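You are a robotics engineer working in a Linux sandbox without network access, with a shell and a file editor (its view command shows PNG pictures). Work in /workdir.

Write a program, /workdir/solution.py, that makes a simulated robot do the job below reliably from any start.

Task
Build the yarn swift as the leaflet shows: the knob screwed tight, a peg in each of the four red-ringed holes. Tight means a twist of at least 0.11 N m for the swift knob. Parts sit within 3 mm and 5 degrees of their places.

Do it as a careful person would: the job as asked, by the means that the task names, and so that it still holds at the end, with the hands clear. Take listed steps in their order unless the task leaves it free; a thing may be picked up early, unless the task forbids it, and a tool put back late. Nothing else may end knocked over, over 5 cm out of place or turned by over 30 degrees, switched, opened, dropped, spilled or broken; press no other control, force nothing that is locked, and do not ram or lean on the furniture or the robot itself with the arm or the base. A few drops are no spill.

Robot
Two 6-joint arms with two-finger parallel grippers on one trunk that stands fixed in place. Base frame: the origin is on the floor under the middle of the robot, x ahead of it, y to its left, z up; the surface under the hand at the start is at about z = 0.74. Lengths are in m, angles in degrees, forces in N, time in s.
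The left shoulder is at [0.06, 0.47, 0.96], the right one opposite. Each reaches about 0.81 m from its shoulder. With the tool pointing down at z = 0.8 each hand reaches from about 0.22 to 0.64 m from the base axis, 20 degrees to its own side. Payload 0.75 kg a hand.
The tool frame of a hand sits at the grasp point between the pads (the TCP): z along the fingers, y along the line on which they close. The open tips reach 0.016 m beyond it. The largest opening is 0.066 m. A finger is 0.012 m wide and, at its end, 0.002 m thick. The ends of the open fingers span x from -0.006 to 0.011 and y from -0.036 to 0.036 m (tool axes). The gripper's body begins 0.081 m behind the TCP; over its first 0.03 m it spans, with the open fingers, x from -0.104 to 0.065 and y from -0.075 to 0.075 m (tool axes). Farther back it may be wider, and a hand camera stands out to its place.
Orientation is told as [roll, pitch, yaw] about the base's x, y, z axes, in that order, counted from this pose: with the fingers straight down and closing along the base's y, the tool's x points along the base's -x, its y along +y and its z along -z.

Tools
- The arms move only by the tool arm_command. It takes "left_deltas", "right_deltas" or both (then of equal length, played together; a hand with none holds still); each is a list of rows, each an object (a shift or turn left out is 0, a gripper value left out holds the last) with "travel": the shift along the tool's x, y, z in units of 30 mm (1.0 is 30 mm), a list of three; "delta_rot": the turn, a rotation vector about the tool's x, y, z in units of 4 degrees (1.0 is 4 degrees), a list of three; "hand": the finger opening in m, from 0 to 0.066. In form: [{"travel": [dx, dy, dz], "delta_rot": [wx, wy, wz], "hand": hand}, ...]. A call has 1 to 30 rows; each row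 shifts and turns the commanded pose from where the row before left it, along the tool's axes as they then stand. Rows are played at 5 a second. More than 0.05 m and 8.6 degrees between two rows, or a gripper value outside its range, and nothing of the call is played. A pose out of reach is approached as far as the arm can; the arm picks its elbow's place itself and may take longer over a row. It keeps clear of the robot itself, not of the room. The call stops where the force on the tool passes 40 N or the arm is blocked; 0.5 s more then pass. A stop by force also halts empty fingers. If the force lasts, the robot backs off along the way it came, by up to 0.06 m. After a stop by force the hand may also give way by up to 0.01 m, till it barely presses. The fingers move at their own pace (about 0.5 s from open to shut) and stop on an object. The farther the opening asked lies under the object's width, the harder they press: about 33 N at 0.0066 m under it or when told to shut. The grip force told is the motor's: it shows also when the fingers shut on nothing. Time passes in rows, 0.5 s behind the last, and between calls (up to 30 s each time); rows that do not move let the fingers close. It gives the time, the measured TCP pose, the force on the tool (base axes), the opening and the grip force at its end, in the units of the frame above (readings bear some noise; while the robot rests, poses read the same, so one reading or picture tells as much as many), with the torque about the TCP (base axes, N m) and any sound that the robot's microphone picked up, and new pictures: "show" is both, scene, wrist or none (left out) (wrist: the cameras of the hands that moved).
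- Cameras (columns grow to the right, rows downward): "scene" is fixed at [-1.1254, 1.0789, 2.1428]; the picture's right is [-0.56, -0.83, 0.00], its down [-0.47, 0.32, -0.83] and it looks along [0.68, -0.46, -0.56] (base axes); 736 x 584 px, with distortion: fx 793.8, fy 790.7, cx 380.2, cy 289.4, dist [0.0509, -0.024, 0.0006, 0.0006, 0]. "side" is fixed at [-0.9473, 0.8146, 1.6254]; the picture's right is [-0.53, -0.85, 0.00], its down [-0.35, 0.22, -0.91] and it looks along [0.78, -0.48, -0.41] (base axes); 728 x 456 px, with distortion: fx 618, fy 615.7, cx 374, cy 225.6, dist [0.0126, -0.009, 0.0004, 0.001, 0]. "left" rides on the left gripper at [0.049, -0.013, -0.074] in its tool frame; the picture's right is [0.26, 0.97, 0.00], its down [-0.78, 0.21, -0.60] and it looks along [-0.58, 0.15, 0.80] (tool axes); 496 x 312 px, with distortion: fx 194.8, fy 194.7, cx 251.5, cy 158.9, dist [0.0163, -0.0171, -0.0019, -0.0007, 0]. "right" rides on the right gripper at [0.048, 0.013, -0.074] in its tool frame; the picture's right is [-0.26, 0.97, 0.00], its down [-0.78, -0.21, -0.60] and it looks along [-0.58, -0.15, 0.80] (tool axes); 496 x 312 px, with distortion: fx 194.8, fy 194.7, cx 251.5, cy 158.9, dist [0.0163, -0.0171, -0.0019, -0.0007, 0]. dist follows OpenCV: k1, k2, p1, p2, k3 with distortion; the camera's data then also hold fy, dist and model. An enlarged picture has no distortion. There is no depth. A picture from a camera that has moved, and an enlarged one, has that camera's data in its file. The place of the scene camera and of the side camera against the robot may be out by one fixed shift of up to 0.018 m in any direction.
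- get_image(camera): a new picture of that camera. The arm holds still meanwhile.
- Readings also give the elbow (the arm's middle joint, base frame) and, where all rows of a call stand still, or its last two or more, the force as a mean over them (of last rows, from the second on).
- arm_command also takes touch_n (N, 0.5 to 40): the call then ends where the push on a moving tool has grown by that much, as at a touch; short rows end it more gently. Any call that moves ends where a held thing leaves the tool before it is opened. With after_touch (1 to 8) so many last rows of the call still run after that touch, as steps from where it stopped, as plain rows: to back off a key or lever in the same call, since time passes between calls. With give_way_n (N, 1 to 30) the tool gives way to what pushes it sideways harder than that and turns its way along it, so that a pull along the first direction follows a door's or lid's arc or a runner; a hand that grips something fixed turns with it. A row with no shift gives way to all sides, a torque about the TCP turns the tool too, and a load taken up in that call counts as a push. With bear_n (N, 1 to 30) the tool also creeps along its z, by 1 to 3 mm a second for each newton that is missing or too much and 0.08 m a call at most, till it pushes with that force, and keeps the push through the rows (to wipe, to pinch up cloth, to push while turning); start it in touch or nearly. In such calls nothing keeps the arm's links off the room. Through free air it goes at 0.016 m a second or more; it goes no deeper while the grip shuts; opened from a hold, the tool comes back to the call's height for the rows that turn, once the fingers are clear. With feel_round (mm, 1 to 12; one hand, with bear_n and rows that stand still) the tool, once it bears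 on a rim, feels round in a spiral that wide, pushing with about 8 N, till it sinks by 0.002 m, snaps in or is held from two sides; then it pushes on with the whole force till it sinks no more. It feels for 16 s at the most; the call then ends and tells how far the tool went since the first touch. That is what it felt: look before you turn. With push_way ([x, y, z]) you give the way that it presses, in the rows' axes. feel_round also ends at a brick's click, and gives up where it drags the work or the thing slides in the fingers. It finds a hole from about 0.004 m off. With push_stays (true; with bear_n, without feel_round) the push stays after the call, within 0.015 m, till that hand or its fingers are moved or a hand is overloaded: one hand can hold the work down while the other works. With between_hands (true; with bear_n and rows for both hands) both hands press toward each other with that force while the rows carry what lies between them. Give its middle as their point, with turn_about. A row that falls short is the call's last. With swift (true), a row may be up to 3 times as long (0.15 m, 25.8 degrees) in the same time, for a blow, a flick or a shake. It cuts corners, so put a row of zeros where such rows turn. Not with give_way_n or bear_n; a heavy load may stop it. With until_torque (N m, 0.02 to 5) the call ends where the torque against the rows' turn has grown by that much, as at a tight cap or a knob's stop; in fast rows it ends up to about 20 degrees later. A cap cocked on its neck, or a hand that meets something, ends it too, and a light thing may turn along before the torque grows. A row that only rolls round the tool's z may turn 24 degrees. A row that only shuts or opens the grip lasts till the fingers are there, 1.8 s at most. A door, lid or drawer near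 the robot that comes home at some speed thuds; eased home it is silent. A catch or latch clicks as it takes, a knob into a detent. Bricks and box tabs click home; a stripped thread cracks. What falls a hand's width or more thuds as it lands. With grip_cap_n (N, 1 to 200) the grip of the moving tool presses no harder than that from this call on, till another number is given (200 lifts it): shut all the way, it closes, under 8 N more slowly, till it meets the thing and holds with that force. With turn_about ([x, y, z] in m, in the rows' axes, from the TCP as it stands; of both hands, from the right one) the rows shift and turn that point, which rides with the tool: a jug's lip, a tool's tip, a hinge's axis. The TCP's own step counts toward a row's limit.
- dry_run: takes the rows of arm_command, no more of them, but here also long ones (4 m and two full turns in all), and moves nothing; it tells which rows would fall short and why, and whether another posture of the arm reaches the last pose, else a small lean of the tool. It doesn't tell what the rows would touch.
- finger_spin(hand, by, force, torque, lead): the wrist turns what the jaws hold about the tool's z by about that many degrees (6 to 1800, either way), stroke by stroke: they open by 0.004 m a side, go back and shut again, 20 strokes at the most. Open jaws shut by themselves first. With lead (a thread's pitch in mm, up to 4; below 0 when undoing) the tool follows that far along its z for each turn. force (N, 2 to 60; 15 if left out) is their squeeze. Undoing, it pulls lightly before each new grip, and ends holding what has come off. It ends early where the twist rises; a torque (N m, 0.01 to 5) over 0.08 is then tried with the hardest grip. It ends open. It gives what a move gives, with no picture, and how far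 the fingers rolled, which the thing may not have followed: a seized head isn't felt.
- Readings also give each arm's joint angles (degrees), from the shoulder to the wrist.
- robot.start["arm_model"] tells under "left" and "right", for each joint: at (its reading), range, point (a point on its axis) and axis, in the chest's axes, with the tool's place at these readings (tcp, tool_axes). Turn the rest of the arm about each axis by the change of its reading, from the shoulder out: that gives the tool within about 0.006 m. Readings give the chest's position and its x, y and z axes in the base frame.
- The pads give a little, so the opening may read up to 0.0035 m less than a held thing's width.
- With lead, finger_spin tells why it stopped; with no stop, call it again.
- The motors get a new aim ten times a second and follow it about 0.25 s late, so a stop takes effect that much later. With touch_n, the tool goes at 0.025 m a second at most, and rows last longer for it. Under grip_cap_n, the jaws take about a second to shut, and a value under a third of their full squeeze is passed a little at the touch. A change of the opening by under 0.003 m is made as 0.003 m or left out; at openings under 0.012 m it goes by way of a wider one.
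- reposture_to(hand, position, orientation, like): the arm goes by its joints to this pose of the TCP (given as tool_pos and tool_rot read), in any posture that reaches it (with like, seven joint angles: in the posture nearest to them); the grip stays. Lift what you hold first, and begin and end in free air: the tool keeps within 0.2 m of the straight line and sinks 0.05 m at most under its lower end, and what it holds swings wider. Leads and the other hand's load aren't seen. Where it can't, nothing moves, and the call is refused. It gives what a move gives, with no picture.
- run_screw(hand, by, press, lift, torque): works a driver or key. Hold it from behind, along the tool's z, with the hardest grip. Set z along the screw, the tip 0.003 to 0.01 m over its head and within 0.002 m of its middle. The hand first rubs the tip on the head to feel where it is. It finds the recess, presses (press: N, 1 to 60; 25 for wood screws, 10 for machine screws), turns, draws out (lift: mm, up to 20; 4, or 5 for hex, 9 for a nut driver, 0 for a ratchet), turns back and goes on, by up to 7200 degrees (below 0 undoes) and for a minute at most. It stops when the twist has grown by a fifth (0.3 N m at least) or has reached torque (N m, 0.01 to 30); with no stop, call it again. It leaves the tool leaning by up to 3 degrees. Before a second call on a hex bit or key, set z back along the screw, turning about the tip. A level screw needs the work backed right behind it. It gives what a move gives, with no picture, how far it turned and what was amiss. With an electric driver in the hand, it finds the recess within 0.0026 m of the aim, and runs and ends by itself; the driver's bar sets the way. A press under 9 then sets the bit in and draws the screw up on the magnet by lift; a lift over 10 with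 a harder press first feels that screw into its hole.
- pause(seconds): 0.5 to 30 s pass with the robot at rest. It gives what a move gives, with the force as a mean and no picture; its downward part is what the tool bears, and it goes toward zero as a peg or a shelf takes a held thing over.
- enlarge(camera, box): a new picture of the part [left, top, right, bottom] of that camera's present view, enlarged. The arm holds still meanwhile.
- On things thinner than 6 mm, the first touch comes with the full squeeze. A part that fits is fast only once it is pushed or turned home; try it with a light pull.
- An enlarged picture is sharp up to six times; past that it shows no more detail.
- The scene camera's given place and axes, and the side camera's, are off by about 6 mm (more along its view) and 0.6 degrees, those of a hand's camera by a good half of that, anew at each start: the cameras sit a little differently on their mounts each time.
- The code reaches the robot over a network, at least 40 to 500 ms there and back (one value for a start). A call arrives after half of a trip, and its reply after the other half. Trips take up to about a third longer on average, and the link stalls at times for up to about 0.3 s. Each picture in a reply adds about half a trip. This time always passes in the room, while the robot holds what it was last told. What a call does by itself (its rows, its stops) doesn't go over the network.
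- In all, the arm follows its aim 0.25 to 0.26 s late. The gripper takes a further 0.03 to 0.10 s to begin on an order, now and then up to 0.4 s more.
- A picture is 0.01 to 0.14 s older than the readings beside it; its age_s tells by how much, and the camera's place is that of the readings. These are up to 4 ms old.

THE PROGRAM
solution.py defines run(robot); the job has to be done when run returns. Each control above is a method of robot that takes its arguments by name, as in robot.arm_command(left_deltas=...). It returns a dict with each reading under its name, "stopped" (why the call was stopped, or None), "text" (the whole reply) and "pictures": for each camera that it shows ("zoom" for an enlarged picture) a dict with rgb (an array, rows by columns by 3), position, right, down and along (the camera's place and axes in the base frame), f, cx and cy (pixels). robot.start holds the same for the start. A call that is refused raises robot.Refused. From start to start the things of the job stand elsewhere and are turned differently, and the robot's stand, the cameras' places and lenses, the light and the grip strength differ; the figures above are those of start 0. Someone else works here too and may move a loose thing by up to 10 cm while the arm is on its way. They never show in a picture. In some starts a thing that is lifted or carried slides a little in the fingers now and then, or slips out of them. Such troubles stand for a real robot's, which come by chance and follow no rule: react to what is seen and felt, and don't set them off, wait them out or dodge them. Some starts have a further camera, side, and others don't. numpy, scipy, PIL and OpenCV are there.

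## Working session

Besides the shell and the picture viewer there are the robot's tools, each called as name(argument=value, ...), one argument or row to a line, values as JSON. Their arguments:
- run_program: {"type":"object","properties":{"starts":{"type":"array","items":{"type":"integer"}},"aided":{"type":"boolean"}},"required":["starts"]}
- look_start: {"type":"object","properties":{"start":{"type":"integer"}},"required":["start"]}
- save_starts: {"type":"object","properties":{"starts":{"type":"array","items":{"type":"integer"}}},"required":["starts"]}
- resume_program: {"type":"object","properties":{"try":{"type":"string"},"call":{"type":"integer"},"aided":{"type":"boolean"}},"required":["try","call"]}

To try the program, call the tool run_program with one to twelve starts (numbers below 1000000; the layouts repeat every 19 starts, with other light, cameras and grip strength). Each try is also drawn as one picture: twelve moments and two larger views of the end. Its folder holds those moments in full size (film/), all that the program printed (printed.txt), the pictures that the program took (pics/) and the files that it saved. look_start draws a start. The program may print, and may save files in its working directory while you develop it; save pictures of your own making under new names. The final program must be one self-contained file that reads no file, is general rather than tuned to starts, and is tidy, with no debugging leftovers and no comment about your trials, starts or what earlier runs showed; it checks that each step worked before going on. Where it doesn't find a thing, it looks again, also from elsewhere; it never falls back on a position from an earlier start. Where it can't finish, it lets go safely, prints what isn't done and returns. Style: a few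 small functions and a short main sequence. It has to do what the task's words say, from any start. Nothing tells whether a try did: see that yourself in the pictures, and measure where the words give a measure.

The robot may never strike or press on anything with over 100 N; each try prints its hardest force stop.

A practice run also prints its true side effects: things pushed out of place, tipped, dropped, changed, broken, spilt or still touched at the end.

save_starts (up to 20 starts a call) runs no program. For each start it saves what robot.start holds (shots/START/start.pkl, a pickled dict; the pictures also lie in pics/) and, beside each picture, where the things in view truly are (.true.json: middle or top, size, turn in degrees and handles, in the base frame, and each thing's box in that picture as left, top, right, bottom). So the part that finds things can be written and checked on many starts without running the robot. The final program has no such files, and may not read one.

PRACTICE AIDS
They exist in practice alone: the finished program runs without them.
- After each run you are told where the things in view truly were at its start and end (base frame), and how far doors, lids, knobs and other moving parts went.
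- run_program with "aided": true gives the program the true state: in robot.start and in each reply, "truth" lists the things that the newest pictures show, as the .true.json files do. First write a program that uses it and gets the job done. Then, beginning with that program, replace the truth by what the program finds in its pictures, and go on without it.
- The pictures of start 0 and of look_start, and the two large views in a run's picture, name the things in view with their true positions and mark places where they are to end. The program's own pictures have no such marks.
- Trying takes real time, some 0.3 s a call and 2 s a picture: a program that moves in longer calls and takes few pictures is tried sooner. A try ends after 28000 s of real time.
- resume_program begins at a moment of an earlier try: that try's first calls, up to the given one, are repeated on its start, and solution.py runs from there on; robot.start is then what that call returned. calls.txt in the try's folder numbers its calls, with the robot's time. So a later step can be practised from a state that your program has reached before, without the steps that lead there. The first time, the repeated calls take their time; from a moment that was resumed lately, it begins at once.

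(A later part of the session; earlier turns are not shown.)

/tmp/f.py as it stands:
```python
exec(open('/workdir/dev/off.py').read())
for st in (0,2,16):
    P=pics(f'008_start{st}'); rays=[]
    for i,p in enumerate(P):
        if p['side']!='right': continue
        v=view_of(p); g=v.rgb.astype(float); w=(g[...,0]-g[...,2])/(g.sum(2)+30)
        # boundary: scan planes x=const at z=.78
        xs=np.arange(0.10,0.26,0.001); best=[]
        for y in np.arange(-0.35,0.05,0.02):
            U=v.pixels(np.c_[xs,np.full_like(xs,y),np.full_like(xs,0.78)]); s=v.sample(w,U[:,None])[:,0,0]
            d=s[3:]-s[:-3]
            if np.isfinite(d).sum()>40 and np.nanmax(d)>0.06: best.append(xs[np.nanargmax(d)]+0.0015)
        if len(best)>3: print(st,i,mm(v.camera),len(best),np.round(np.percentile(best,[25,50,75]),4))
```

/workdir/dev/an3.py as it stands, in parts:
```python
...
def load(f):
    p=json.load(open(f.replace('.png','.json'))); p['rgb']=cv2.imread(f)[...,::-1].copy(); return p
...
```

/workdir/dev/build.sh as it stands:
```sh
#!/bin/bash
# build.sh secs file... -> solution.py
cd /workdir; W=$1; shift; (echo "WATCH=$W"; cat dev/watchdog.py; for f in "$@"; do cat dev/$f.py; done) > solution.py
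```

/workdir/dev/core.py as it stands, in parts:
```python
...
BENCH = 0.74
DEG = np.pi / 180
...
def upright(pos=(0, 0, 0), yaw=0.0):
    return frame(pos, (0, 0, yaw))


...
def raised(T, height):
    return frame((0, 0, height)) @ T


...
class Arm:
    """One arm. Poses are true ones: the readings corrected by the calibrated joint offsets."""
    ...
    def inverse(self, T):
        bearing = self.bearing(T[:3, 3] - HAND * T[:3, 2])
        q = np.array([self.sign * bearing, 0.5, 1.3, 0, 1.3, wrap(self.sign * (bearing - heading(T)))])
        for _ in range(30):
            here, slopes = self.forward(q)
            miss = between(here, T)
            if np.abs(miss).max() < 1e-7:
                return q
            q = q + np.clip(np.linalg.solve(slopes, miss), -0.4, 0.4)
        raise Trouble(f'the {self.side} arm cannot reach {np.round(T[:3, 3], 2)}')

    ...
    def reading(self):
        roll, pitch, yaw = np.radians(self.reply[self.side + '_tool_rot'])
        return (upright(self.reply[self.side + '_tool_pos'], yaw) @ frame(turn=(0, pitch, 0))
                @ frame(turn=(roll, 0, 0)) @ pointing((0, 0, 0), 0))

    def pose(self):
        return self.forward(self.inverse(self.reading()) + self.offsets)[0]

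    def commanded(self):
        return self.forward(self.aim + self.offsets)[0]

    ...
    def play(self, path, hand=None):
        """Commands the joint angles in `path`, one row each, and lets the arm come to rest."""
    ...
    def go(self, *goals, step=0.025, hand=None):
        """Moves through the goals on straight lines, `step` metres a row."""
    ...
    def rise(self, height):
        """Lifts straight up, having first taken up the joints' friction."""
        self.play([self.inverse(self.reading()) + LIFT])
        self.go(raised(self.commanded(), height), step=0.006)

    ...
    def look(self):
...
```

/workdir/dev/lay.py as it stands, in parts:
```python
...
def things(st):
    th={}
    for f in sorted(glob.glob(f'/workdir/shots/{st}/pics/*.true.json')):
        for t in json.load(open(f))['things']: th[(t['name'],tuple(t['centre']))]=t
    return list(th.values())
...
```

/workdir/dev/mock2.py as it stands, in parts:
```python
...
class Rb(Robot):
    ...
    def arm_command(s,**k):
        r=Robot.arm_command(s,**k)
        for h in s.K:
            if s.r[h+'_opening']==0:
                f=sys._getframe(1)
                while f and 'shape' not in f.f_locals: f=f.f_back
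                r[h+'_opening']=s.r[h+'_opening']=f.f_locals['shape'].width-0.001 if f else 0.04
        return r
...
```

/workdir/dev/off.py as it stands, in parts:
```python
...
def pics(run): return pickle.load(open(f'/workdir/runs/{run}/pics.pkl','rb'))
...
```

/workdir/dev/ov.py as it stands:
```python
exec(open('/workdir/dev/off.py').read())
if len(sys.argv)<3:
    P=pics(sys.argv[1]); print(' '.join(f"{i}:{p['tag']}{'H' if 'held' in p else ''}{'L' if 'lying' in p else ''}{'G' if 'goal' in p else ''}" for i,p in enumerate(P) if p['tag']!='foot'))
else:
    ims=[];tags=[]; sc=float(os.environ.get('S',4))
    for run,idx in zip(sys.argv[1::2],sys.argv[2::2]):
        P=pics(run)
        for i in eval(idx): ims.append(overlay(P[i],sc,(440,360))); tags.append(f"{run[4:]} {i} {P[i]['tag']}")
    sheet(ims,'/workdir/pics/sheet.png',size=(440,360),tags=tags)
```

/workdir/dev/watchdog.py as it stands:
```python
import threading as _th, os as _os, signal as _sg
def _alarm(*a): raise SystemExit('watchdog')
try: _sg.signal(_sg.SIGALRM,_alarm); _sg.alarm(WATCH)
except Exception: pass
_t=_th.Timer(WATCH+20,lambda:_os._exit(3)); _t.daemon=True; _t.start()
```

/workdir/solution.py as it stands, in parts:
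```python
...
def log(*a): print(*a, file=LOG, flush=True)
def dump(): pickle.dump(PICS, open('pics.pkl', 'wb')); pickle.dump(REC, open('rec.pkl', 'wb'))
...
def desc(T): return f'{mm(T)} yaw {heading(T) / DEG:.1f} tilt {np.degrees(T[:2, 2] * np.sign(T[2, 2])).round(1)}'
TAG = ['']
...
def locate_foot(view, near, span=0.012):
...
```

View /workdir/pics/sheet.png

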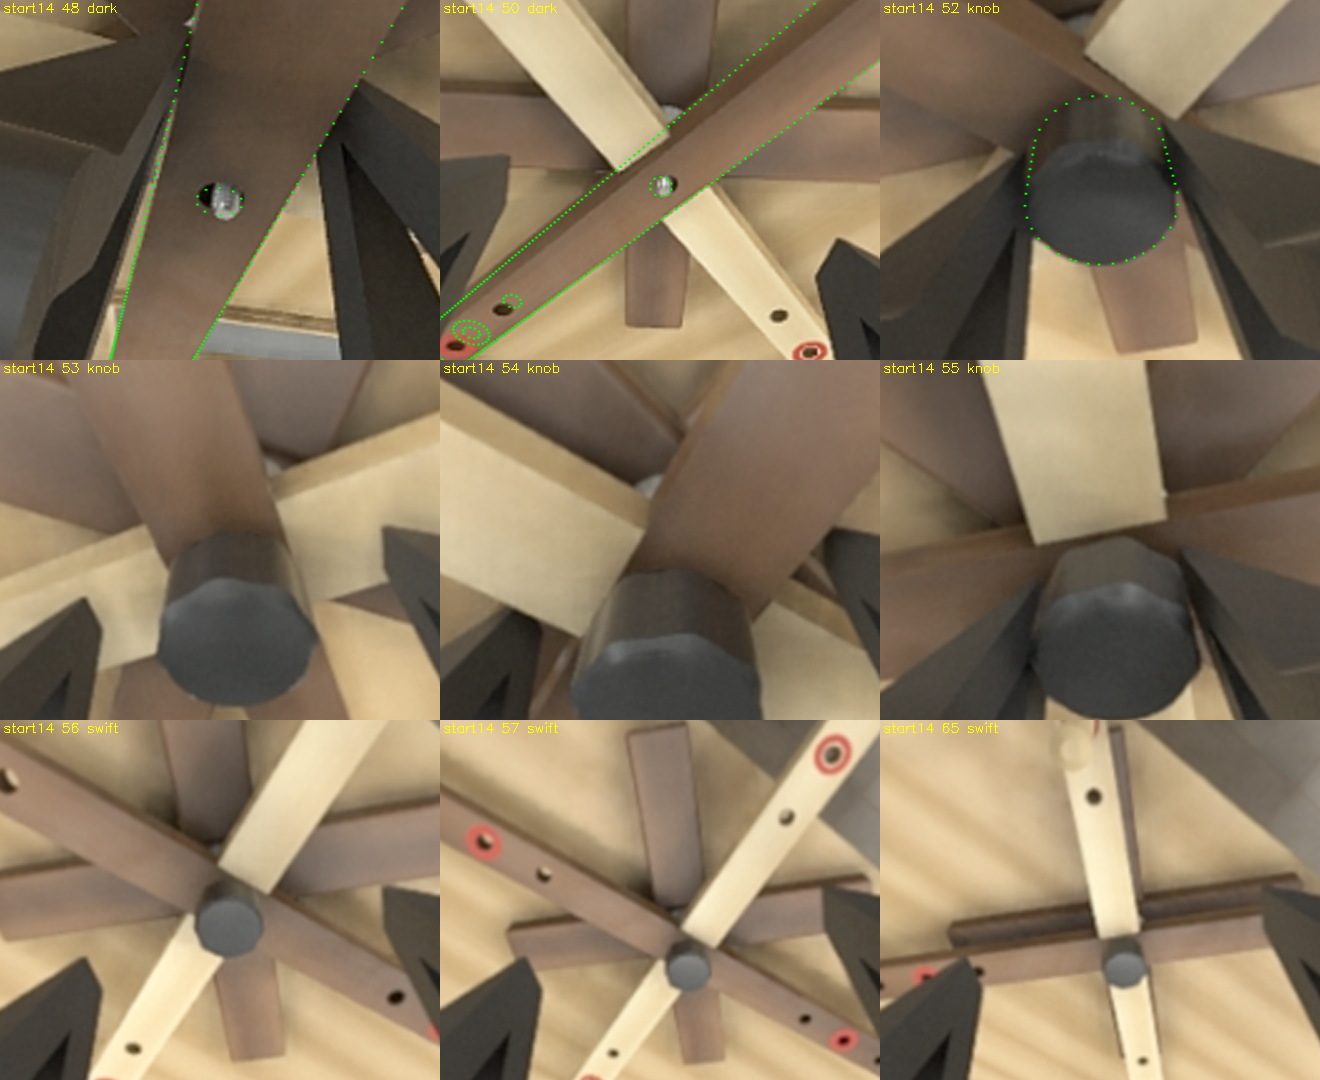

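```bash
cd /workdir; S=2.5 python3 dev/ov.py 014_start14 "[59,62,63,67,70,71,72,82,83]"; awk '/^ring 0.88/,/^swift 0.18/' runs/014_start14/log.txt | cut -c1-170;  awk '/^grip \[ 615/,/^TROUBLE/' runs/014_start14/log.txt | cut -c1-170; python3 -c "
import pickle; s=pickle.load(open('shots/14/start.pkl','rb')); print(s['arm_model']['right']['range'])"
```

```text
ring 0.88 0.62 [ 316.  -133.   797.7] yaw 45.2 tilt [0. 0.]
   r 1 980.0 at [ 311.8 -134.   883.3] yaw 45.1 tilt [-14.5 -14.3] lag [-1.6 -0.9 -1.6] [-0.1 -0.2  0.  -0.1 -0.5 -0.2] F [-0.6, 0.5, 2.4] open 0.0145  
   r 1 981.3 at [ 313.7 -135.3  877.1] yaw 45.0 tilt [-14.6 -14.3] lag [-0.6 -1.1 -1.1] [ 0.  -0.1  0.1 -0.2 -0.5 -0.1] F [-0.1, 0.5, 2.0] open 0.0145  
   r 1 982.6 at [ 313.8 -135.4  871.7] yaw 45.2 tilt [-14.6 -14.3] lag [-0.2 -1.  -1.3] [ 0.1 -0.2  0.2 -0.2 -0.5  0. ] F [0.7, 0.8, 2.5] open 0.0145  
   r 1 984.0 at [ 313.6 -136.6  866.8] yaw 44.9 tilt [-14.8 -14.3] lag [ 0.1 -2.1 -2.3] [ 0.2 -0.2 -0.1  0.1 -0.2 -0.4] F [1.3, 0.1, 1.2] open 0.0145  
   r 1 985.3 at [ 313.6 -136.2  865.4] yaw 45.1 tilt [-14.9 -14.4] lag [ 0.5 -2.5 -1.2] [ 0.2  0.  -0.2  0.1 -0.1 -0.3] F [0.5, 1.0, 2.0] open 0.0145  
   r 1 986.6 at [ 313.2 -136.5  862.9] yaw 45.2 tilt [-14.8 -14.5] lag [ 0.5 -3.2 -1.4] [ 0.3  0.1 -0.4  0.1  0.1 -0.2] F [0.4, 0.3, 3.0] open 0.0145  
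   r 1 988.0 at [ 312.8 -136.6  860.8] yaw 45.3 tilt [-14.8 -14.3] lag [ 0.3 -3.9 -1.5] [ 0.3  0.2 -0.6  0.2  0.1 -0.2] F [0.7, 1.2, 2.3] open 0.0145  
   r 1 989.3 at [ 312.4 -136.3  860.4] yaw 45.3 tilt [-14.7 -14.3] lag [-0.3 -4.7 -1.9] [ 0.3  0.3 -0.8  0.3  0.2 -0.2] F [-1.0, -1.2, 1.1] open 0.0145  
   r 1 990.7 at [ 311.5 -136.6  858.5] yaw 45.3 tilt [-14.4 -14. ] lag [-1.8 -5.8 -3.8] [ 0.3  0.1 -0.9  0.   0.   0.1] F [-2.0, -3.9, 1.8] open 0.0145  
   r 1 992.0 at [ 312.3 -135.4  858.2] yaw 45.3 tilt [-14.3 -13.9] lag [-2.5 -5.7 -4.1] [ 0.2  0.  -0.8 -0.1 -0.3  0.2] F [-4.0, -4.2, 0.9] open 0.0145  
   r 1 993.3 at [ 313.4 -135.1  858.5] yaw 45.2 tilt [-14.6 -14. ] lag [-2.3 -5.6 -3.8] [ 0.1  0.1 -0.7  0.3 -0.4 -0.3] F [-1.5, -2.8, 1.4] open 0.0145  
   r 1 994.7 at [ 313.6 -133.8  857.6] yaw 45.2 tilt [-14.6 -14.3] lag [-1.9 -4.  -2.6] [ 0.   0.  -0.4  0.2 -0.5 -0.2] F [-1.1, -1.1, 0.9] open 0.0145  
   r 1 996.0 at [ 313.5 -133.9  857.2] yaw 45.3 tilt [-14.7 -14.3] lag [-1.6 -2.6 -3. ] [-0.  -0.2 -0.2  0.2 -0.5 -0.2] F [1.0, 1.9, 0.7] open 0.0145  
   r 1 997.3 at [ 313.2 -135.4  855.8] yaw 45.3 tilt [-14.6 -14.3] lag [-1.4 -2.7 -4.4] [-0.  -0.4 -0.2  0.2 -0.3 -0.1] F [1.2, 0.5, 1.2] open 0.0145  
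   r 1 998.7 at [ 313.5 -135.   856. ] yaw 45.3 tilt [-14.6 -14.4] lag [-1.2 -2.3 -2.3] [ 0.  -0.2 -0.1 -0.1 -0.6  0.2] F [0.2, 1.3, 1.7] open 0.0145  
   r 1 1000.0 at [ 313.8 -134.4  855. ] yaw 45.3 tilt [-14.7 -14.5] lag [-0.9 -1.7 -1.3] [ 0.  -0.1 -0.  -0.  -0.5  0.1] F [0.1, 0.5, 2.9] open 0.0145  
   r 1 1001.3 at [ 313.8 -134.2  853.6] yaw 45.4 tilt [-14.7 -14.6] lag [-0.9 -1.5 -0.7] [ 0.  -0.   0.1 -0.1 -0.6  0.3] F [-0.6, 0.8, 1.6] open 0.0145  
   r 1 1002.7 at [ 313.8 -134.1  852.1] yaw 45.4 tilt [-14.8 -14.6] lag [-0.9 -1.4 -0.1] [-0.   0.1  0.  -0.1 -0.6  0.2] F [-0.2, -0.3, 2.2] open 0.0145  
   r 1 1004.0 at [ 314.3 -134.   849.4] yaw 45.3 tilt [-14.7 -14.5] lag [-0.4 -1.3 -0.8] [ 0.  -0.1  0.2 -0.1 -0.8  0.3] F [0.2, -0.6, 1.7] open 0.0145  
   r 1 1005.3 at [ 314.5 -133.8  848.2] yaw 45.2 tilt [-14.8 -14.6] lag [-0.1 -1.1 -0. ] [ 0.  -0.   0.2  0.  -0.7  0. ] F [0.3, 0.7, 2.4] open 0.0145  
   r 1 1006.7 at [ 314.3 -133.6  845.5] yaw 45.3 tilt [-14.8 -14.6] lag [-0.3 -0.9 -0.8] [-0.  -0.1  0.2  0.  -0.6  0.1] F [0.6, 0.6, 2.9] open 0.0145  
   r 1 1008.0 at [ 314.4 -133.7  843.9] yaw 45.3 tilt [-14.8 -14.6] lag [-0.3 -0.9 -0.4] [ 0.  -0.1  0.2 -0.  -0.6  0.1] F [0.9, 0.7, 3.6] open 0.0145  
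   r 1 1009.4 at [ 314.3 -133.6  843.1] yaw 45.3 tilt [-14.8 -14.6] lag [-0.4 -0.8  0.8] [-0.   0.1  0.3 -0.1 -0.9  0.2] F [1.6, 0.8, 3.8] open 0.0145  
   r 1 1010.7 at [ 314.5 -133.8  840.4] yaw 45.3 tilt [-14.9 -14.7] lag [-0.2 -1.1  0.2] [ 0.   0.   0.1  0.  -0.6  0.1] F [-0.7, 0.0, 4.2] open 0.0145  
SEAT peg nudge 0 left -1.9 off [2.69 0.31] F 4.2
held peg 0.57 0.61 [-0.63  0.2   0.04] [ 0.24  1.14 -0.02] [17.9  0.3 55.9]
   r 0 1012.4 at [ 314.4 -134.2  839.5] yaw 45.4 tilt [-15.  -14.7] lag [-0.3 -1.5 -0.7] [ 0.  -0.  -0.1  0.3 -0.3 -0.1] F [0.9, 1.0, 2.0] open 0.0304  
   r 1 1013.8 at [ 314.8 -133.5  843.2] yaw 45.4 tilt [-15.2 -15. ] lag [ -4.7  -6.3 -14.5] [-0.  -1.4 -0.8  0.1  0.1 -0.1] F [-0.4, 0.0, -4.6] open 0.0304  
   r 9 1016.7 at [ 316.8 -133.3  893.9] yaw 44.9 tilt [-15.5 -14.7] lag [ -2.7  -6.1 -13.8] [-0.  -1.2 -0.8  0.8 -0.2 -1. ] F [1.0, -0.1, -4.1] open 0.0304  
   r 0 1018.4 at [ 315.6 -132.1  894.2] yaw 45.3 tilt [-15.1 -15. ] lag [ -3.9  -4.9 -13.5] [-0.  -1.2 -0.7 -0.1 -0.3  0. ] F [1.0, 1.3, -3.3] open 0.0655  
   r 14 1022.4 at [ 326.4 -103.3 1027.7] yaw 51.2 tilt [0.4 0.8] lag [-2.8 -1.7 -6. ] [-0.2 -0.  -1.1  0.1  0.2 -0.2] F [-3.1, -5.5, -2.7] open 0.0655  
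swift 0.18 [419.2 -20.3 797.9] yaw 47.7 tilt [0. 0.]
grip [ 615. -384.  810.] yaw 88.8 tilt [ -0.3 -14.8]
   r 8 1224.4 at [ 612.4 -386.2  872.4] yaw 88.7 tilt [ -0.7 -14.8] lag [-2.6 -2.2  2.4] [ 0.2  1.2 -1.8  0.   0.9  0.3] F [7.0, 0.3, 10.4] open 0.0315  
lying peg 0.81 0.4 [ 621.4 -392.1  748.3] yaw 88.8 tilt [-0. -0.]
   r 1 1226.1 at [ 616.9 -389.4  872.6] yaw 88.6 tilt [ -0.5 -14.9] lag [-4.6 -1.1  2.6] [ 0.1  1.8 -2.9 -0.1  1.4  0.2] F [-7.5, -0.4, 4.5] open 0.0315  
   r 1 1227.5 at [ 623.2 -393.6  871. ] yaw 88.7 tilt [ -1.4 -15. ] lag [-1.4 -3.4 13. ] [ 0.4  2.5 -2.3 -0.2  1.1  0.4] F [-3.9, -1.2, 13.0] open 0.0317  
   r 1 1228.8 at [ 626.9 -396.3  869.7] yaw 88.4 tilt [ -2.5 -15.1] lag [ 3.9 -7.1 23.7] [ 0.8  3.2 -1.6 -0.4  1.2  0.6] F [4.4, -0.8, 18.5] open 0.0319  
   r 1 1230.1 at [ 625.3 -398.1  869.9] yaw 88.4 tilt [ -2.1 -14.9] lag [  7.1 -11.9  23.9] [ 1.3  2.8 -0.7 -0.2  1.   0.8] F [6.2, -1.7, 18.4] open 0.0319  
   r 1 1231.5 at [ 621.1 -397.9  870.4] yaw 88.3 tilt [ -1.2 -14.8] lag [  6.4 -16.1  24.5] [ 1.7  2.9 -0.8 -0.1  0.7  0.7] F [-4.0, -3.2, 19.0] open 0.0319  
   r 1 1232.8 at [ 621.1 -391.4  871.2] yaw 88.3 tilt [ -0.8 -15. ] lag [  6.4 -14.   25.3] [ 1.5  2.9 -0.7 -0.2  0.6  0.3] F [0.7, -2.0, 20.8] open 0.0317  
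   r 1 1234.1 at [ 624.5 -389.5  870.8] yaw 88.6 tilt [ -1.8 -15.2] lag [  9.7 -11.5  36.9] [ 1.4  4.  -0.5 -0.4  0.7  0.2] F [-6.0, -2.7, 24.9] open 0.0319  
   r 1 1235.5 at [ 627.8 -390.2  869.6] yaw 89.1 tilt [ -2.8 -15.2] lag [ 15.7 -10.3  47.7] [ 1.3  4.6  0.3 -0.5  0.9  0.7] F [5.4, -2.2, 32.4] open 0.0321  
TROUBLE the right arm stopped: stopped in row 3 (right hand): the force on the tool passed its limit at 40 N (the readings are from after the stop); the commanded pose is
[[-175.0, 175.0], [-104.0, 70.0], [0.0, 0.0], [2.0, 178.0], [-175.0, 175.0], [-105.0, 126.0], [-175.0, 175.0]]
```

View /workdir/pics/sheet.png

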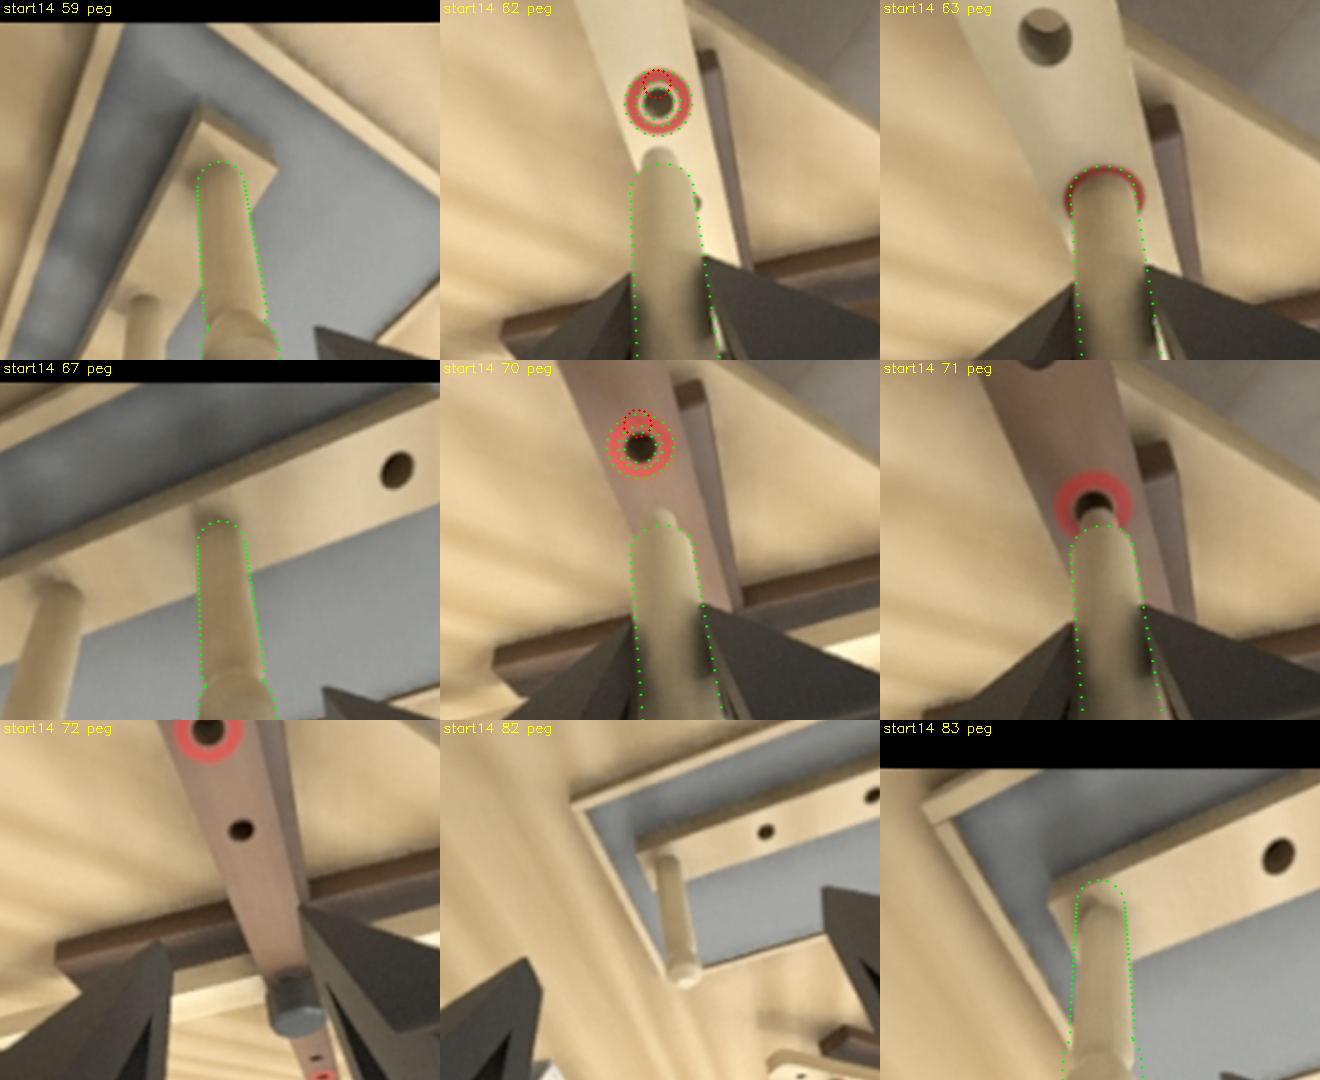

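```bash
cd /workdir; cat > dev/state.py <<'E'
"""state.py run call_time -> dev/st.py : the arms' state for a resumed try"""
import sys,pickle,numpy as np
run,t=sys.argv[1],float(sys.argv[2]); n=int(run.split('start')[1])
P=pickle.load(open(f'/workdir/runs/{run}/pics.pkl','rb')); R=pickle.load(open(f'/workdir/runs/{run}/rec.pkl','rb'))
s=pickle.load(open(f'/workdir/shots/{n}/start.pkl','rb'))
keep={k:v for k,v in s.items() if k.startswith(('left_','right_','chest','arm_model'))}
keep['pictures']={k:{a:np.array(s['pictures'][k][a]).tolist() for a in ('position','right','down','along')} for k in ('left','right')}
arms={}
for side in ('left','right'):
    p=[p for p in P if p['side']==side][-1]; r=[r for r in R if r['side']==side and r['t']<=t][-1]
    arms[side]=dict(offsets=p['offsets'].tolist(),mount=p['mount'].tolist(),bench=np.array(p['bench']).tolist(),aim=r['aim'].tolist())
open('/workdir/dev/st.py','w').write(f'''
FIRST={keep!r}
ARMS={arms!r}
def resumed(robot):
    class Fake: start=FIRST
    out=[]
    for side in ('left','right'):
        a=Arm(Fake,side); a.robot,a.reply=robot,robot.start
        for k,v in ARMS[side].items(): setattr(a,k,np.array(v))
        out.append(a)
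    return out
''')
E
python3 dev/state.py 014_start14 551; head -c 600 dev/st.py; cat > dev/x4.py <<'E'
def run(robot):
    try: work(robot)
    except Trouble as t: print('TROUBLE', t); log('TROUBLE', t)
    finally: dump()
def roll(arm, angle, rate=23, **k):
    n = int(abs(angle) / rate) + 1
    rows = [{'delta_rot': [0, 0, angle / n / 4]}] * n + [{}] * 2
    t0 = time.time(); arm.reply = r = arm.robot.arm_command(right_deltas=rows, **k)
    log('roll', round(angle), r['t'], 'J6', r['right_joint angles'][6], 'lag', round(np.degrees(arm.aim[5]) + angle - r['right_joint angles'][6], 1), desc(arm.pose()), 'F', r['right_force'], 'M', r['right_wrist_torque'], 'open', r['right_opening'], r['right_grip_force'], r['stopped'], r.get('sound'), round(time.time() - t0, 1))
    arm.aim = arm.inverse(arm.reading()) if r['stopped'] else arm.aim + (0, 0, 0, 0, 0, angle * DEG)
    if r['stopped']: log(r['text'])
    return r['stopped']
def work(robot):
    L, R = resumed(robot); TAG[0] = 'knob'
    centre = R.pose()[:3, 3]; log(list(robot.start))
    for k in range(14):
        for part in range(3):
            stop = roll(R, (150 - np.degrees(R.aim[5])) / (3 - part), until_torque=0.15)
            if stop: break
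        if stop: break
        R.play([], hand=0.042)
        roll(R, -300)
        if k == 1: R.go(raised(R.commanded(), -0.003))
        if k % 3 == 0:
            try: locate_foot(R.look(), upright((0.4217, -0.0238, BENCH), 48.7 * DEG))
            except Trouble: pass
        R.play([], hand=0.0)
    for k in range(8):
        try: locate_foot(R.look(), upright((0.4217, -0.0238, BENCH), 48.7 * DEG), 0.04)
        except Trouble: pass
        roll(R, 3)
    R.play([], hand=0.05); R.rise(0.06); R.look()
E
sed -i 's/q = np.array(\[self.sign \* bearing, 0.5, 1.3, 0, 1.3, wrap/q = np.array([self.sign * bearing, 0.5, 1.3, 0, 1.3, wrap/' dev/core.py; dev/build.sh 2500 core tools main st x4; python3 -c "
import ast;ast.parse(open('solution.py').read())"
```

```text
FIRST={'left_tool_pos': [0.3355, 0.1082, 1.0025], 'left_tool_rot': [0.8, 0.6, -0.3], 'left_force': [0.0, -0.2, 0.4], 'left_wrist_torque': [-0.02, 0.0, -0.05], 'left_opening': 0.0659, 'left_grip_force': 0.1, 'left_joint angles': [52.7, 20.0, 0.0, 73.6, 0.0, 87.3, 52.4], 'left_elbow': [0.1559, 0.3439, 1.2211], 'right_tool_pos': [0.3668, -0.2668, 0.9856], 'right_tool_rot': [-0.5, 0.7, 0.2], 'right_force': [-0.2, -0.5, 0.7], 'right_wrist_torque': [0.01, -0.04, 0.0], 'right_opening': 0.0659, 'right_grip_force': 0.1, 'right_joint angles': [33.5, 3.8, 0.0, 99.8, 0.0, 77.3, 33.3], 'right_elbow': [0.1
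```

resume_program(
  try="014_start14",
  call=325,
  aided=true,
)

```text
start 14: the program ran to its end; ended at 672 s after 69 calls; force stops 0; side effects: none; picture: runs/015_start14/film.png
truly, at the start (base frame, m): swift foot middle [0.501, 0.08, 0.775], turned 167.0 degrees; bearing collar middle [0.451, -0.319, 0.756], turned 63.0 degrees; pale swift arm middle [0.57, 0.406, 0.754], turned -12.0 degrees; dark swift arm middle [0.583, 0.47, 0.754], turned -12.0 degrees; yarn peg middle [0.436, -0.396, 0.803], turned -86.0 degrees; yarn peg middle [0.496, -0.392, 0.803], turned -86.0 degrees; yarn peg middle [0.556, -0.388, 0.803], turned -86.0 degrees; yarn peg middle [0.615, -0.384, 0.803], turned -86.0 degrees; swift knob middle [0.515, -0.333, 0.757], turned -149.0 degrees; peg tray middle [0.523, -0.355, 0.752], turned -86.0 degrees
truly, at the end (base frame, m): swift foot middle [0.414, -0.023, 0.775], turned 117.0 degrees; bearing collar middle [0.414, -0.023, 0.772], turned 133.0 degrees; pale swift arm middle [0.415, -0.023, 0.79], turned -16.0 degrees; dark swift arm middle [0.415, -0.023, 0.79], turned -106.0 degrees; yarn peg middle [0.436, -0.396, 0.803], turned -86.0 degrees; yarn peg middle [0.496, -0.392, 0.803], turned -86.0 degrees; yarn peg middle [0.556, -0.388, 0.803], turned -86.0 degrees; yarn peg middle [0.615, -0.384, 0.803], turned -86.0 degrees; swift knob middle [0.414, -0.023, 0.811], turned -62.0 degrees; pink napkin middle [0.455, 0.781, 0.76], its own corners [[0.452, 0.769, 0.74], [0.441, 0.727, 0.741], [0.515, 0.724, 0.741], [0.478, 0.856, 0.741]], 20% lying open; peg tray middle [0.523, -0.355, 0.752], turned -86.0 degrees; long tray middle [0.577, 0.438, 0.745], turned -102.0 degrees
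```

```bash
cd /workdir; cut -c1-420 runs/015_start14/log.txt | grep -v "^   r 0" | cut -c1-1200
```

```text
['stopped', 'text', 't', 'left_tool_pos', 'left_tool_rot', 'left_force', 'left_wrist_torque', 'left_opening', 'left_grip_force', 'left_joint angles', 'left_elbow', 'right_tool_pos', 'right_tool_rot', 'right_force', 'right_wrist_torque', 'right_opening', 'right_grip_force', 'right_joint angles', 'right_elbow', 'chest position', 'chest axes', 'taken', 'truth', 'pictures', 'arm_model']
roll 50 552.8 J6 49.1 lag 0.6 [421.6 -23.3 825.2] yaw 1.0 tilt [-0.1 -0.4] F [-2.6, -3.7, 3.9] M [-0.18, -0.22, 0.04] open 0.0307 32.5 None None 7.6
roll 50 554.6 J6 99.4 lag 0.4 [421.6 -23.7 824.9] yaw -49.3 tilt [ 0.1 -0.2] F [3.0, 3.0, 8.4] M [0.04, 0.0, 0.06] open 0.0307 32.9 None None 6.7
roll 50 556.3 J6 149.7 lag 0.3 [421.1 -23.8 824.8] yaw -99.7 tilt [ 0.1 -0.1] F [2.5, 3.7, 7.6] M [-0.12, -0.02, 0.01] open 0.0307 32.9 None None 6.5
roll -300 562.2 J6 -149.5 lag -0.5 [421.5 -23.7 822.5] yaw -160.4 tilt [ 0.  -0.2] F [0.7, 1.4, 0.7] M [-0.12, 0.05, -0.02] open 0.0416 0.0 None None 4.1
foot at 0.1 0.41 [422.6 -23.3 741.4] yaw 48.9 tilt [-0.2 -0. ]
roll 100 566.1 J6 -50.2 lag 0.2 [420.7 -24.2 822.1] yaw 100.3 tilt [ 0.2 -0.2] F [2.8, 4.7, 3.5] M [0.11, -0.24, 0.04] open 0.0302 33.1 None None 9.1
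roll 100 568.3 J6 49.6 lag 0.4 [420.5 -24.  821.9] yaw 0.5 tilt [ 0.3 -0.2] F [2.2, 2.2, 1.4] M [-0.06, 0.09, 0.04] open 0.0302 33.1 None None 8.3
roll 100 570.4 J6 149.6 lag 0.4 [420.8 -23.9 821.7] yaw -99.5 tilt [ 0.1 -0.1] F [-0.1, -0.3, 0.7] M [-0.03, -0.14, 0.04] open 0.03 32.7 None None 8.3
roll -300 575.7 J6 -149.8 lag -0.2 [421.  -24.4 822.6] yaw -160.1 tilt [0.2 0.1] F [-2.5, -4.2, 0.8] M [0.0, -0.01, -0.03] open 0.042 0.1 None None 4.0
   r 1 577.0 at [421.3 -23.9 821.9] yaw -160.1 tilt [ 0.1 -0.1] lag [-2.1 -3.3 -7.5] [-0.  -0.5 -0.6  0.2 -0.1 -0.2] F [0.4, 0.0, 2.7] open 0.042  
roll 100 580.5 J6 -50.3 lag 0.3 [420.8 -24.8 821.4] yaw 100.4 tilt [ 0.1 -0.1] F [-1.3, -2.4, 2.6] M [0.11, -0.18, 0.04] open 0.03 33.0 None None 8.2
roll 100 582.6 J6 49.5 lag 0.5 [420.  -23.8 821.3] yaw 0.6 tilt [ 0.3 -0.2] F [-5.1, -6.6, 1.0] M [0.2, -0.07, 0.06] open 0.03 32.9 None None 8.1
roll 100 584.8 J6 149.3 lag 0.7 [420.7 -23.3 820.8] yaw -99.2 tilt [ 0.1 -0.3] F [0.1, -1.0, 3.1] M [-0.02, -0.15, 0.02] open 0.03 33.0 None None 8.3
roll -300 589.8 J6 -150.1 lag 0.1 [421.1 -23.6 821. ] yaw -159.8 tilt [ 0.  -0.2] F [-1.8, -2.4, 1.1] M [-0.05, 0.01, 0.02] open 0.042 0.0 None None 4.3
roll 100 593.3 J6 -50.5 lag 0.5 [421.  -23.6 820.4] yaw 100.6 tilt [ 0.1 -0.2] F [0.4, 0.4, 2.8] M [0.06, -0.12, 0.01] open 0.0298 33.1 None None 8.4
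roll 100 595.5 J6 49.3 lag 0.7 [420.2 -23.  820.1] yaw 0.8 tilt [ 0.3 -0.3] F [5.2, 6.4, 5.7] M [-0.12, 0.03, 0.08] open 0.0298 33.0 None None 8.4
roll 100 597.6 J6 149.9 lag 0.1 [420.7 -22.9 820. ] yaw -99.7 tilt [-0.  -0.4] F [0.1, -0.3, 2.7] M [0.21, 0.0, 0.01] open 0.0298 32.8 None None 7.8
roll -300 602.9 J6 -149.8 lag -0.2 [420.3 -24.2 819.7] yaw -160.0 tilt [ 0.2 -0. ] F [-1.0, -0.9, 1.5] M [-0.14, 0.14, -0.04] open 0.042 0.0 None None 4.0
foot at 0.12 0.37 [417.6 -22.3 735.8] yaw 47.5 tilt [-0.  0.]
roll 100 606.7 J6 -50.3 lag 0.3 [420.5 -23.5 819.2] yaw 100.5 tilt [ 0.1 -0.2] F [-0.5, -0.5, 2.5] M [0.12, -0.23, 0.05] open 0.0298 32.9 None None 7.9
roll 100 608.9 J6 49.3 lag 0.7 [420.7 -24.1 818.8] yaw 0.7 tilt [ 0.4 -0.2] F [0.5, 0.2, 3.3] M [0.2, -0.01, 0.03] open 0.0298 33.5 None None 8.5
roll 100 611.0 J6 149.3 lag 0.7 [420.2 -24.  818.5] yaw -99.2 tilt [0.4 0. ] F [-5.5, -5.5, 0.0] M [0.25, -0.32, 0.05] open 0.0298 33.0 None None 8.1
roll -300 616.7 J6 -149.8 lag -0.2 [420.6 -24.1 819.4] yaw -160.0 tilt [0.3 0.1] F [-6.0, -7.9, 0.5] M [0.13, -0.12, 0.0] open 0.042 0.0 None None 3.9
roll 100 620.2 J6 -50.5 lag 0.5 [420.5 -24.1 819.1] yaw 100.7 tilt [0.3 0.2] F [-3.0, -3.1, 1.1] M [0.21, -0.15, 0.07] open 0.0298 33.2 None None 6.9
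roll 100 622.3 J6 49.5 lag 0.5 [420.2 -23.7 818.7] yaw 0.6 tilt [0.5 0. ] F [-4.5, -5.0, 1.8] M [0.3, -0.09, 0.02] open 0.0298 32.6 None None 7.5
roll 100 624.5 J6 149.6 lag 0.4 [420.7 -23.4 818.3] yaw -99.5 tilt [ 0.3 -0.2] F [2.2, 2.0, 2.5] M [0.08, 0.02, 0.04] open 0.0298 33.4 None None 6.6
roll -300 629.5 J6 -149.9 lag -0.1 [420.8 -24.3 819.9] yaw -160.0 tilt [0.2 0.1] F [-6.0, -6.6, 0.4] M [0.15, -0.06, 0.0] open 0.042 0.1 None None 4.2
roll 100 633.0 J6 -50.4 lag 0.4 [420.5 -24.6 819.5] yaw 100.5 tilt [0.3 0.1] F [-3.1, -4.0, 1.1] M [0.22, -0.33, 0.06] open 0.0298 33.2 None None 5.6
roll 100 635.1 J6 49.7 lag 0.3 [420.2 -24.  819.4] yaw 0.4 tilt [ 0.4 -0.1] F [-2.7, -3.7, 0.4] M [0.37, -0.02, 0.08] open 0.0298 32.7 None None 5.9
roll 100 637.3 J6 149.3 lag 0.7 [420.6 -23.7 819.1] yaw -99.2 tilt [ 0.2 -0.1] F [2.8, 3.5, 2.8] M [-0.11, 0.07, 0.03] open 0.0298 32.4 None None 5.9
roll -300 643.0 J6 -149.8 lag -0.2 [420.8 -24.5 818.4] yaw -160.0 tilt [0.1 0.1] F [1.3, 1.9, 1.2] M [-0.06, 0.0, -0.01] open 0.042 0.1 None None 3.6
foot at 0.11 0.39 [418.1 -23.  736.1] yaw 47.3 tilt [0.1 0. ]
roll 100 647.4 J6 -50.5 lag 0.5 [420.4 -24.2 817.6] yaw 100.7 tilt [ 0.2 -0.1] F [0.1, 1.2, 0.3] M [0.16, -0.05, 0.06] open 0.0298 32.4 None None 5.6
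roll 100 649.5 J6 49.4 lag 0.6 [420.3 -24.1 817.4] yaw 0.6 tilt [0.3 0. ] F [-5.8, -8.1, 0.2] M [0.36, -0.29, 0.06] open 0.0298 33.1 None None 5.6
roll 100 651.2 J6 111.2 lag 38.8 [418.3 -21.7 817.2] yaw -60.7 tilt [ 0.2 -0.2] F [1.2, 3.7, 2.6] M [0.09, -0.08, -0.13] open 0.03 33.2 stopped in row 5 (right hand): the torque grew by the amount asked; the commanded pose is now the measured one None 5.2
t: 651.2
left_tool_pos: [0.2987, 0.5494, 1.0162]
left_tool_rot: [-0.2, 0.9, 0.1]
left_force: [0.0, -0.4, -0.1]
left_wrist_torque: [0.01, -0.01, 0.01]
left_opening: 0.0659
left_grip_force: 0.1
left_joint angles: [-18.4, -19.0, 0.0, 118.1, -0.1, 81.9, -18.3]
left_elbow: [0.0211, 0.457, 1.2629]
right_tool_pos: [0.4158, -0.0245, 0.8177]
right_tool_rot: [-1.1, -1.0, -59.5]
right_force: [1.2, 3.7, 2.6]
right_wrist_torque: [0.09, -0.08, -0.13]
right_opening: 0.03
right_grip_force: 33.2
right_joint angles: [51.6, 55.7, 0.0, 46.3, -0.5, 79.4, 111.2]
right_elbow: [0.2351, -0.2488, 1.0798]
right joints allow a turn about the tool's z of: [60.0, -280.0]
chest position: [-0.0002, -0.0, 0.9601]
chest axes: [[1.0, 0.0, 0.0001], [0.0, 1.0, 0.0], [-0.0001, 0.0, 1.0]]
stopped in row 5 (right hand): the torque grew by the amount asked; the commanded pose is now the measured one
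foot at 0.23 0.53 [418.2 -22.6 739.1] yaw 32.0 tilt [-0.2 -0.3]
roll 3 653.0 J6 111.8 lag 2.3 [418.1 -21.8 817.3] yaw -61.4 tilt [ 0.1 -0.1] F [2.9, 3.5, 0.4] M [-0.07, 0.05, 0.14] open 0.03 33.0 None None 4.7
foot at 0.21 0.58 [418.1 -22.3 739. ] yaw 31.9 tilt [-0.2 -0.3]
roll 3 654.9 J6 114.5 lag 2.6 [418.2 -21.8 817.3] yaw -64.0 tilt [ 0.2 -0.1] F [3.1, 3.5, 0.8] M [-0.02, 0.02, 0.17] open 0.03 33.1 None None 4.6
foot at 0.21 0.58 [418.4 -22.2 739.4] yaw 32.0 tilt [-0.2 -0.4]
roll 3 656.7 J6 117.4 lag 2.7 [418.3 -21.7 817.3] yaw -66.9 tilt [ 0.1 -0.1] F [-3.3, -4.0, -0.6] M [0.14, -0.08, 0.23] open 0.03 33.4 None None 4.7
foot at 0.2 0.2 [420.8 -23.2 740.2] yaw 33.4 tilt [-0.2 -0.1]
roll 3 658.5 J6 120.5 lag 2.6 [418.2 -21.7 817.3] yaw -70.0 tilt [ 0.1 -0.1] F [2.0, 3.4, 0.3] M [-0.01, 0.11, 0.2] open 0.03 33.2 None None 4.4
foot at 0.18 0.26 [420.4 -23.6 738.9] yaw 33.3 tilt [-0.   0.1]
roll 3 660.2 J6 123.3 lag 2.8 [418.2 -21.7 817.2] yaw -72.8 tilt [ 0.1 -0.1] F [8.1, 8.0, 5.2] M [-0.07, 0.19, 0.22] open 0.03 32.8 None None 4.6
foot at 0.16 0.31 [417.6 -25.  737.4] yaw 32.9 tilt [-0.3 -0.2]
roll 3 662.0 J6 125.1 lag 4.0 [418.2 -21.7 817.2] yaw -74.6 tilt [ 0.  -0.1] F [7.2, 8.1, 3.9] M [-0.04, 0.33, 0.4] open 0.03 32.6 None None 4.8
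foot at 0.17 0.54 [418.3 -22.3 739.2] yaw 31.9 tilt [-0.2 -0.4]
roll 3 663.8 J6 128.0 lag 4.1 [417.9 -21.5 817.2] yaw -77.5 tilt [-0.  -0.1] F [-0.4, -2.7, -1.1] M [0.17, -0.19, 0.42] open 0.03 32.9 None None 5.3
foot at 0.14 0.14 [422.1 -24.8 740.2] yaw 32.2 tilt [0. 0.]
roll 3 665.6 J6 131.0 lag 4.1 [417.4 -21.7 817.1] yaw -80.4 tilt [-0.  -0.1] F [1.3, 2.3, 0.5] M [0.08, 0.09, 0.45] open 0.03 33.3 None None 5.1
   r 1 668.3 at [420.2 -19.  828.7] yaw -81.9 tilt [-0.3 -0.8] lag [ -1.4  -1.8 -12.2] [ 0.  -1.5  0.6 -0.  -0.4  1.1] F [-0.6, 0.4, -2.5] open 0.0502  
   r 11 671.6 at [420.2 -19.9 885.4] yaw -81.6 tilt [-0.1 -0.5] lag [ -1.4  -2.7 -15.4] [ 0.1 -1.4 -0.2 -0.  -0.2  1.4] F [1.1, 1.8, -3.0] open 0.0502  
```

```bash
cd /workdir
cat dev/lay.py dev/sheet.py; python3 - <<'E'
exec(open('dev/off.py').read())
for s in range(19):
    th=things(s); by={}
    for t in th: by.setdefault(t['name'],[]).append(t)
    tr=by.get('peg tray',[None])[0]; pg=sorted(by.get('yarn peg',[]),key=lambda t:t['centre'][0])
    f=lambda n:(np.round(by[n][0]['centre'],3).tolist() if n in by else None)
    print(s,'tray',tr and (np.round(tr['centre'][:2],3).tolist(),tr.get('yaw'),np.round(tr['size'],3).tolist()),'pegs',len(pg),np.round(np.mean([t['centre'] for t in pg],0)[:2],3).tolist(),'collar',f('bearing collar'),'knob',f('swift knob'),[ (n,np.round(by[n][0]['centre'][:2],2).tolist()) for n in by if n not in('peg tray','yarn peg','bearing collar','swift knob','swift foot','pale swift arm','dark swift arm','long tray')])
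E
```

```text
import json,glob,pickle,numpy as np
def things(st):
    th={}
    for f in sorted(glob.glob(f'/workdir/shots/{st}/pics/*.true.json')):
        for t in json.load(open(f))['things']: th[(t['name'],tuple(t['centre']))]=t
    return list(th.values())
if __name__=='__main__':
  for st in range(19):
    T=things(st); g=lambda n:[t for t in T if t['name']==n]
    S=pickle.load(open(f'/workdir/shots/{st}/start.pkl','rb'))
    f=lambda t:'(%.2f %.2f %s)'%(t['centre'][0],t['centre'][1],round(t.get('yaw',0)))
    sl=np.array([.06,.47]); sr=np.array([.06,-.47]); ft=np.array(g('swift foot')[0]['centre'][:2])
    print(st,'foot',f(g('swift foot')[0]),'dL %.2f dR %.2f'%(np.linalg.norm(ft-sl),np.linalg.norm(ft-sr)),'col',*[f(t)+'%.3f'%t['centre'][2] for t in g('bearing collar')],'knob',*[f(t) for t in g('swift knob')],'pale',*[f(t) for t in g('pale swift arm')],'tray',*[f(t) for t in g('peg tray')],np.round(S['chest position'],3),'side' in S['pictures'])
  print(T[0]); print(set(t['name'] for t in T))
  print(S['arm_model']['right'])
import sys,pickle,cv2,numpy as np
def sheet(ims,out,cols=3,size=(496,312),tags=None):
    ims=[cv2.resize(i,size,interpolation=cv2.INTER_AREA) for i in ims]
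    if tags:
        for i,t in zip(ims,tags): cv2.putText(i,str(t),(3,12),0,0.45,(255,255,0),1)
    while len(ims)%cols: ims.append(ims[0]*0)
    cv2.imwrite(out,np.vstack([np.hstack(ims[r*cols:r*cols+cols]) for r in range(len(ims)//cols)])[...,::-1])
if __name__=='__main__':
    P=pickle.load(open(sys.argv[1]+'/pics.pkl','rb'))
    idx=eval(sys.argv[2]) if len(sys.argv)>2 else range(len(P))
    print([(i,P[i]['tag'],P[i]['pic']['rgb'].shape[:2]) for i in idx])
    sheet([P[i]['pic']['rgb'] for i in idx],'pics/sheet.png',tags=[f"{i} {P[i]['tag']}" for i in idx])
0 tray ([0.469, -0.318], -86.0, [0.17, 0.26, 0.024]) pegs 4 [0.471, -0.353] collar [0.508, -0.151, 0.75] knob [0.408, -0.162, 0.751] []
1 tray ([0.479, -0.324], -86.0, [0.17, 0.26, 0.024]) pegs 4 [0.482, -0.359] collar [0.531, -0.304, 0.756] knob [0.529, -0.174, 0.751] []
2 tray ([0.521, -0.431], -82.0, [0.17, 0.26, 0.024]) pegs 4 [0.526, -0.466] collar [0.513, -0.29, 0.75] knob [0.446, -0.288, 0.751] []
3 tray ([0.453, -0.316], -85.0, [0.17, 0.26, 0.024]) pegs 4 [0.456, -0.35] collar [0.489, -0.165, 0.75] knob [0.463, -0.288, 0.757] []
4 tray ([0.516, -0.294], -91.0, [0.17, 0.26, 0.024]) pegs 4 [0.515, -0.329] collar [0.58, -0.159, 0.75] knob [0.559, -0.239, 0.757] []
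5 tray ([0.505, -0.346], -82.0, [0.17, 0.26, 0.024]) pegs 4 [0.51, -0.381] collar [0.571, -0.178, 0.75] knob [0.479, -0.176, 0.751] []
6 tray ([0.526, -0.346], -84.0, [0.17, 0.26, 0.024]) pegs 4 [0.53, -0.381] collar [0.515, -0.204, 0.75] knob [0.484, -0.289, 0.757] []
7 tray ([0.375, -0.336], -84.0, [0.17, 0.26, 0.024]) pegs 4 [0.379, -0.371] collar [0.394, -0.277, 0.756] knob [0.321, -0.16, 0.751] [('leaflet', [0.76, 0.1])]
8 tray ([0.425, -0.44], -84.0, [0.17, 0.26, 0.024]) pegs 4 [0.428, -0.474] collar [0.432, -0.414, 0.756] knob [0.475, -0.304, 0.751] []
9 tray ([0.503, -0.398], -88.0, [0.17, 0.26, 0.024]) pegs 4 [0.504, -0.433] collar [0.476, -0.287, 0.75] knob [0.572, -0.262, 0.751] []
10 tray ([0.367, -0.34], -96.0, [0.17, 0.26, 0.024]) pegs 4 [0.364, -0.374] collar [0.331, -0.275, 0.756] knob [0.341, -0.184, 0.751] []
11 tray ([0.411, -0.383], -99.0, [0.17, 0.26, 0.024]) pegs 4 [0.405, -0.418] collar [0.335, -0.347, 0.756] knob [0.324, -0.211, 0.751] []
12 tray ([0.412, -0.396], -94.0, [0.17, 0.26, 0.024]) pegs 4 [0.409, -0.431] collar [0.415, -0.248, 0.75] knob [0.325, -0.346, 0.757] []
13 tray ([0.373, -0.395], -84.0, [0.17, 0.26, 0.024]) pegs 4 [0.376, -0.43] collar [0.29, -0.231, 0.75] knob [0.39, -0.223, 0.751] []
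14 tray ([0.523, -0.355], -86.0, [0.17, 0.26, 0.024]) pegs 4 [0.526, -0.39] collar [0.451, -0.319, 0.756] knob [0.515, -0.333, 0.757] []
15 tray ([0.461, -0.396], -90.0, [0.17, 0.26, 0.024]) pegs 4 [0.462, -0.431] collar [0.394, -0.243, 0.75] knob [0.452, -0.251, 0.751] []
16 tray ([0.486, -0.381], -93.0, [0.17, 0.26, 0.024]) pegs 4 [0.485, -0.416] collar [0.481, -0.321, 0.756] knob [0.368, -0.222, 0.751] []
17 tray ([0.413, -0.339], -81.0, [0.17, 0.26, 0.024]) pegs 4 [0.419, -0.374] collar [0.446, -0.324, 0.756] knob [0.303, -0.317, 0.757] []
18 tray ([0.36, -0.325], -83.0, [0.17, 0.26, 0.024]) pegs 4 [0.365, -0.36] collar [0.408, -0.169, 0.75] knob [0.338, -0.283, 0.757] [('leaflet', [0.75, -0.0])]
```

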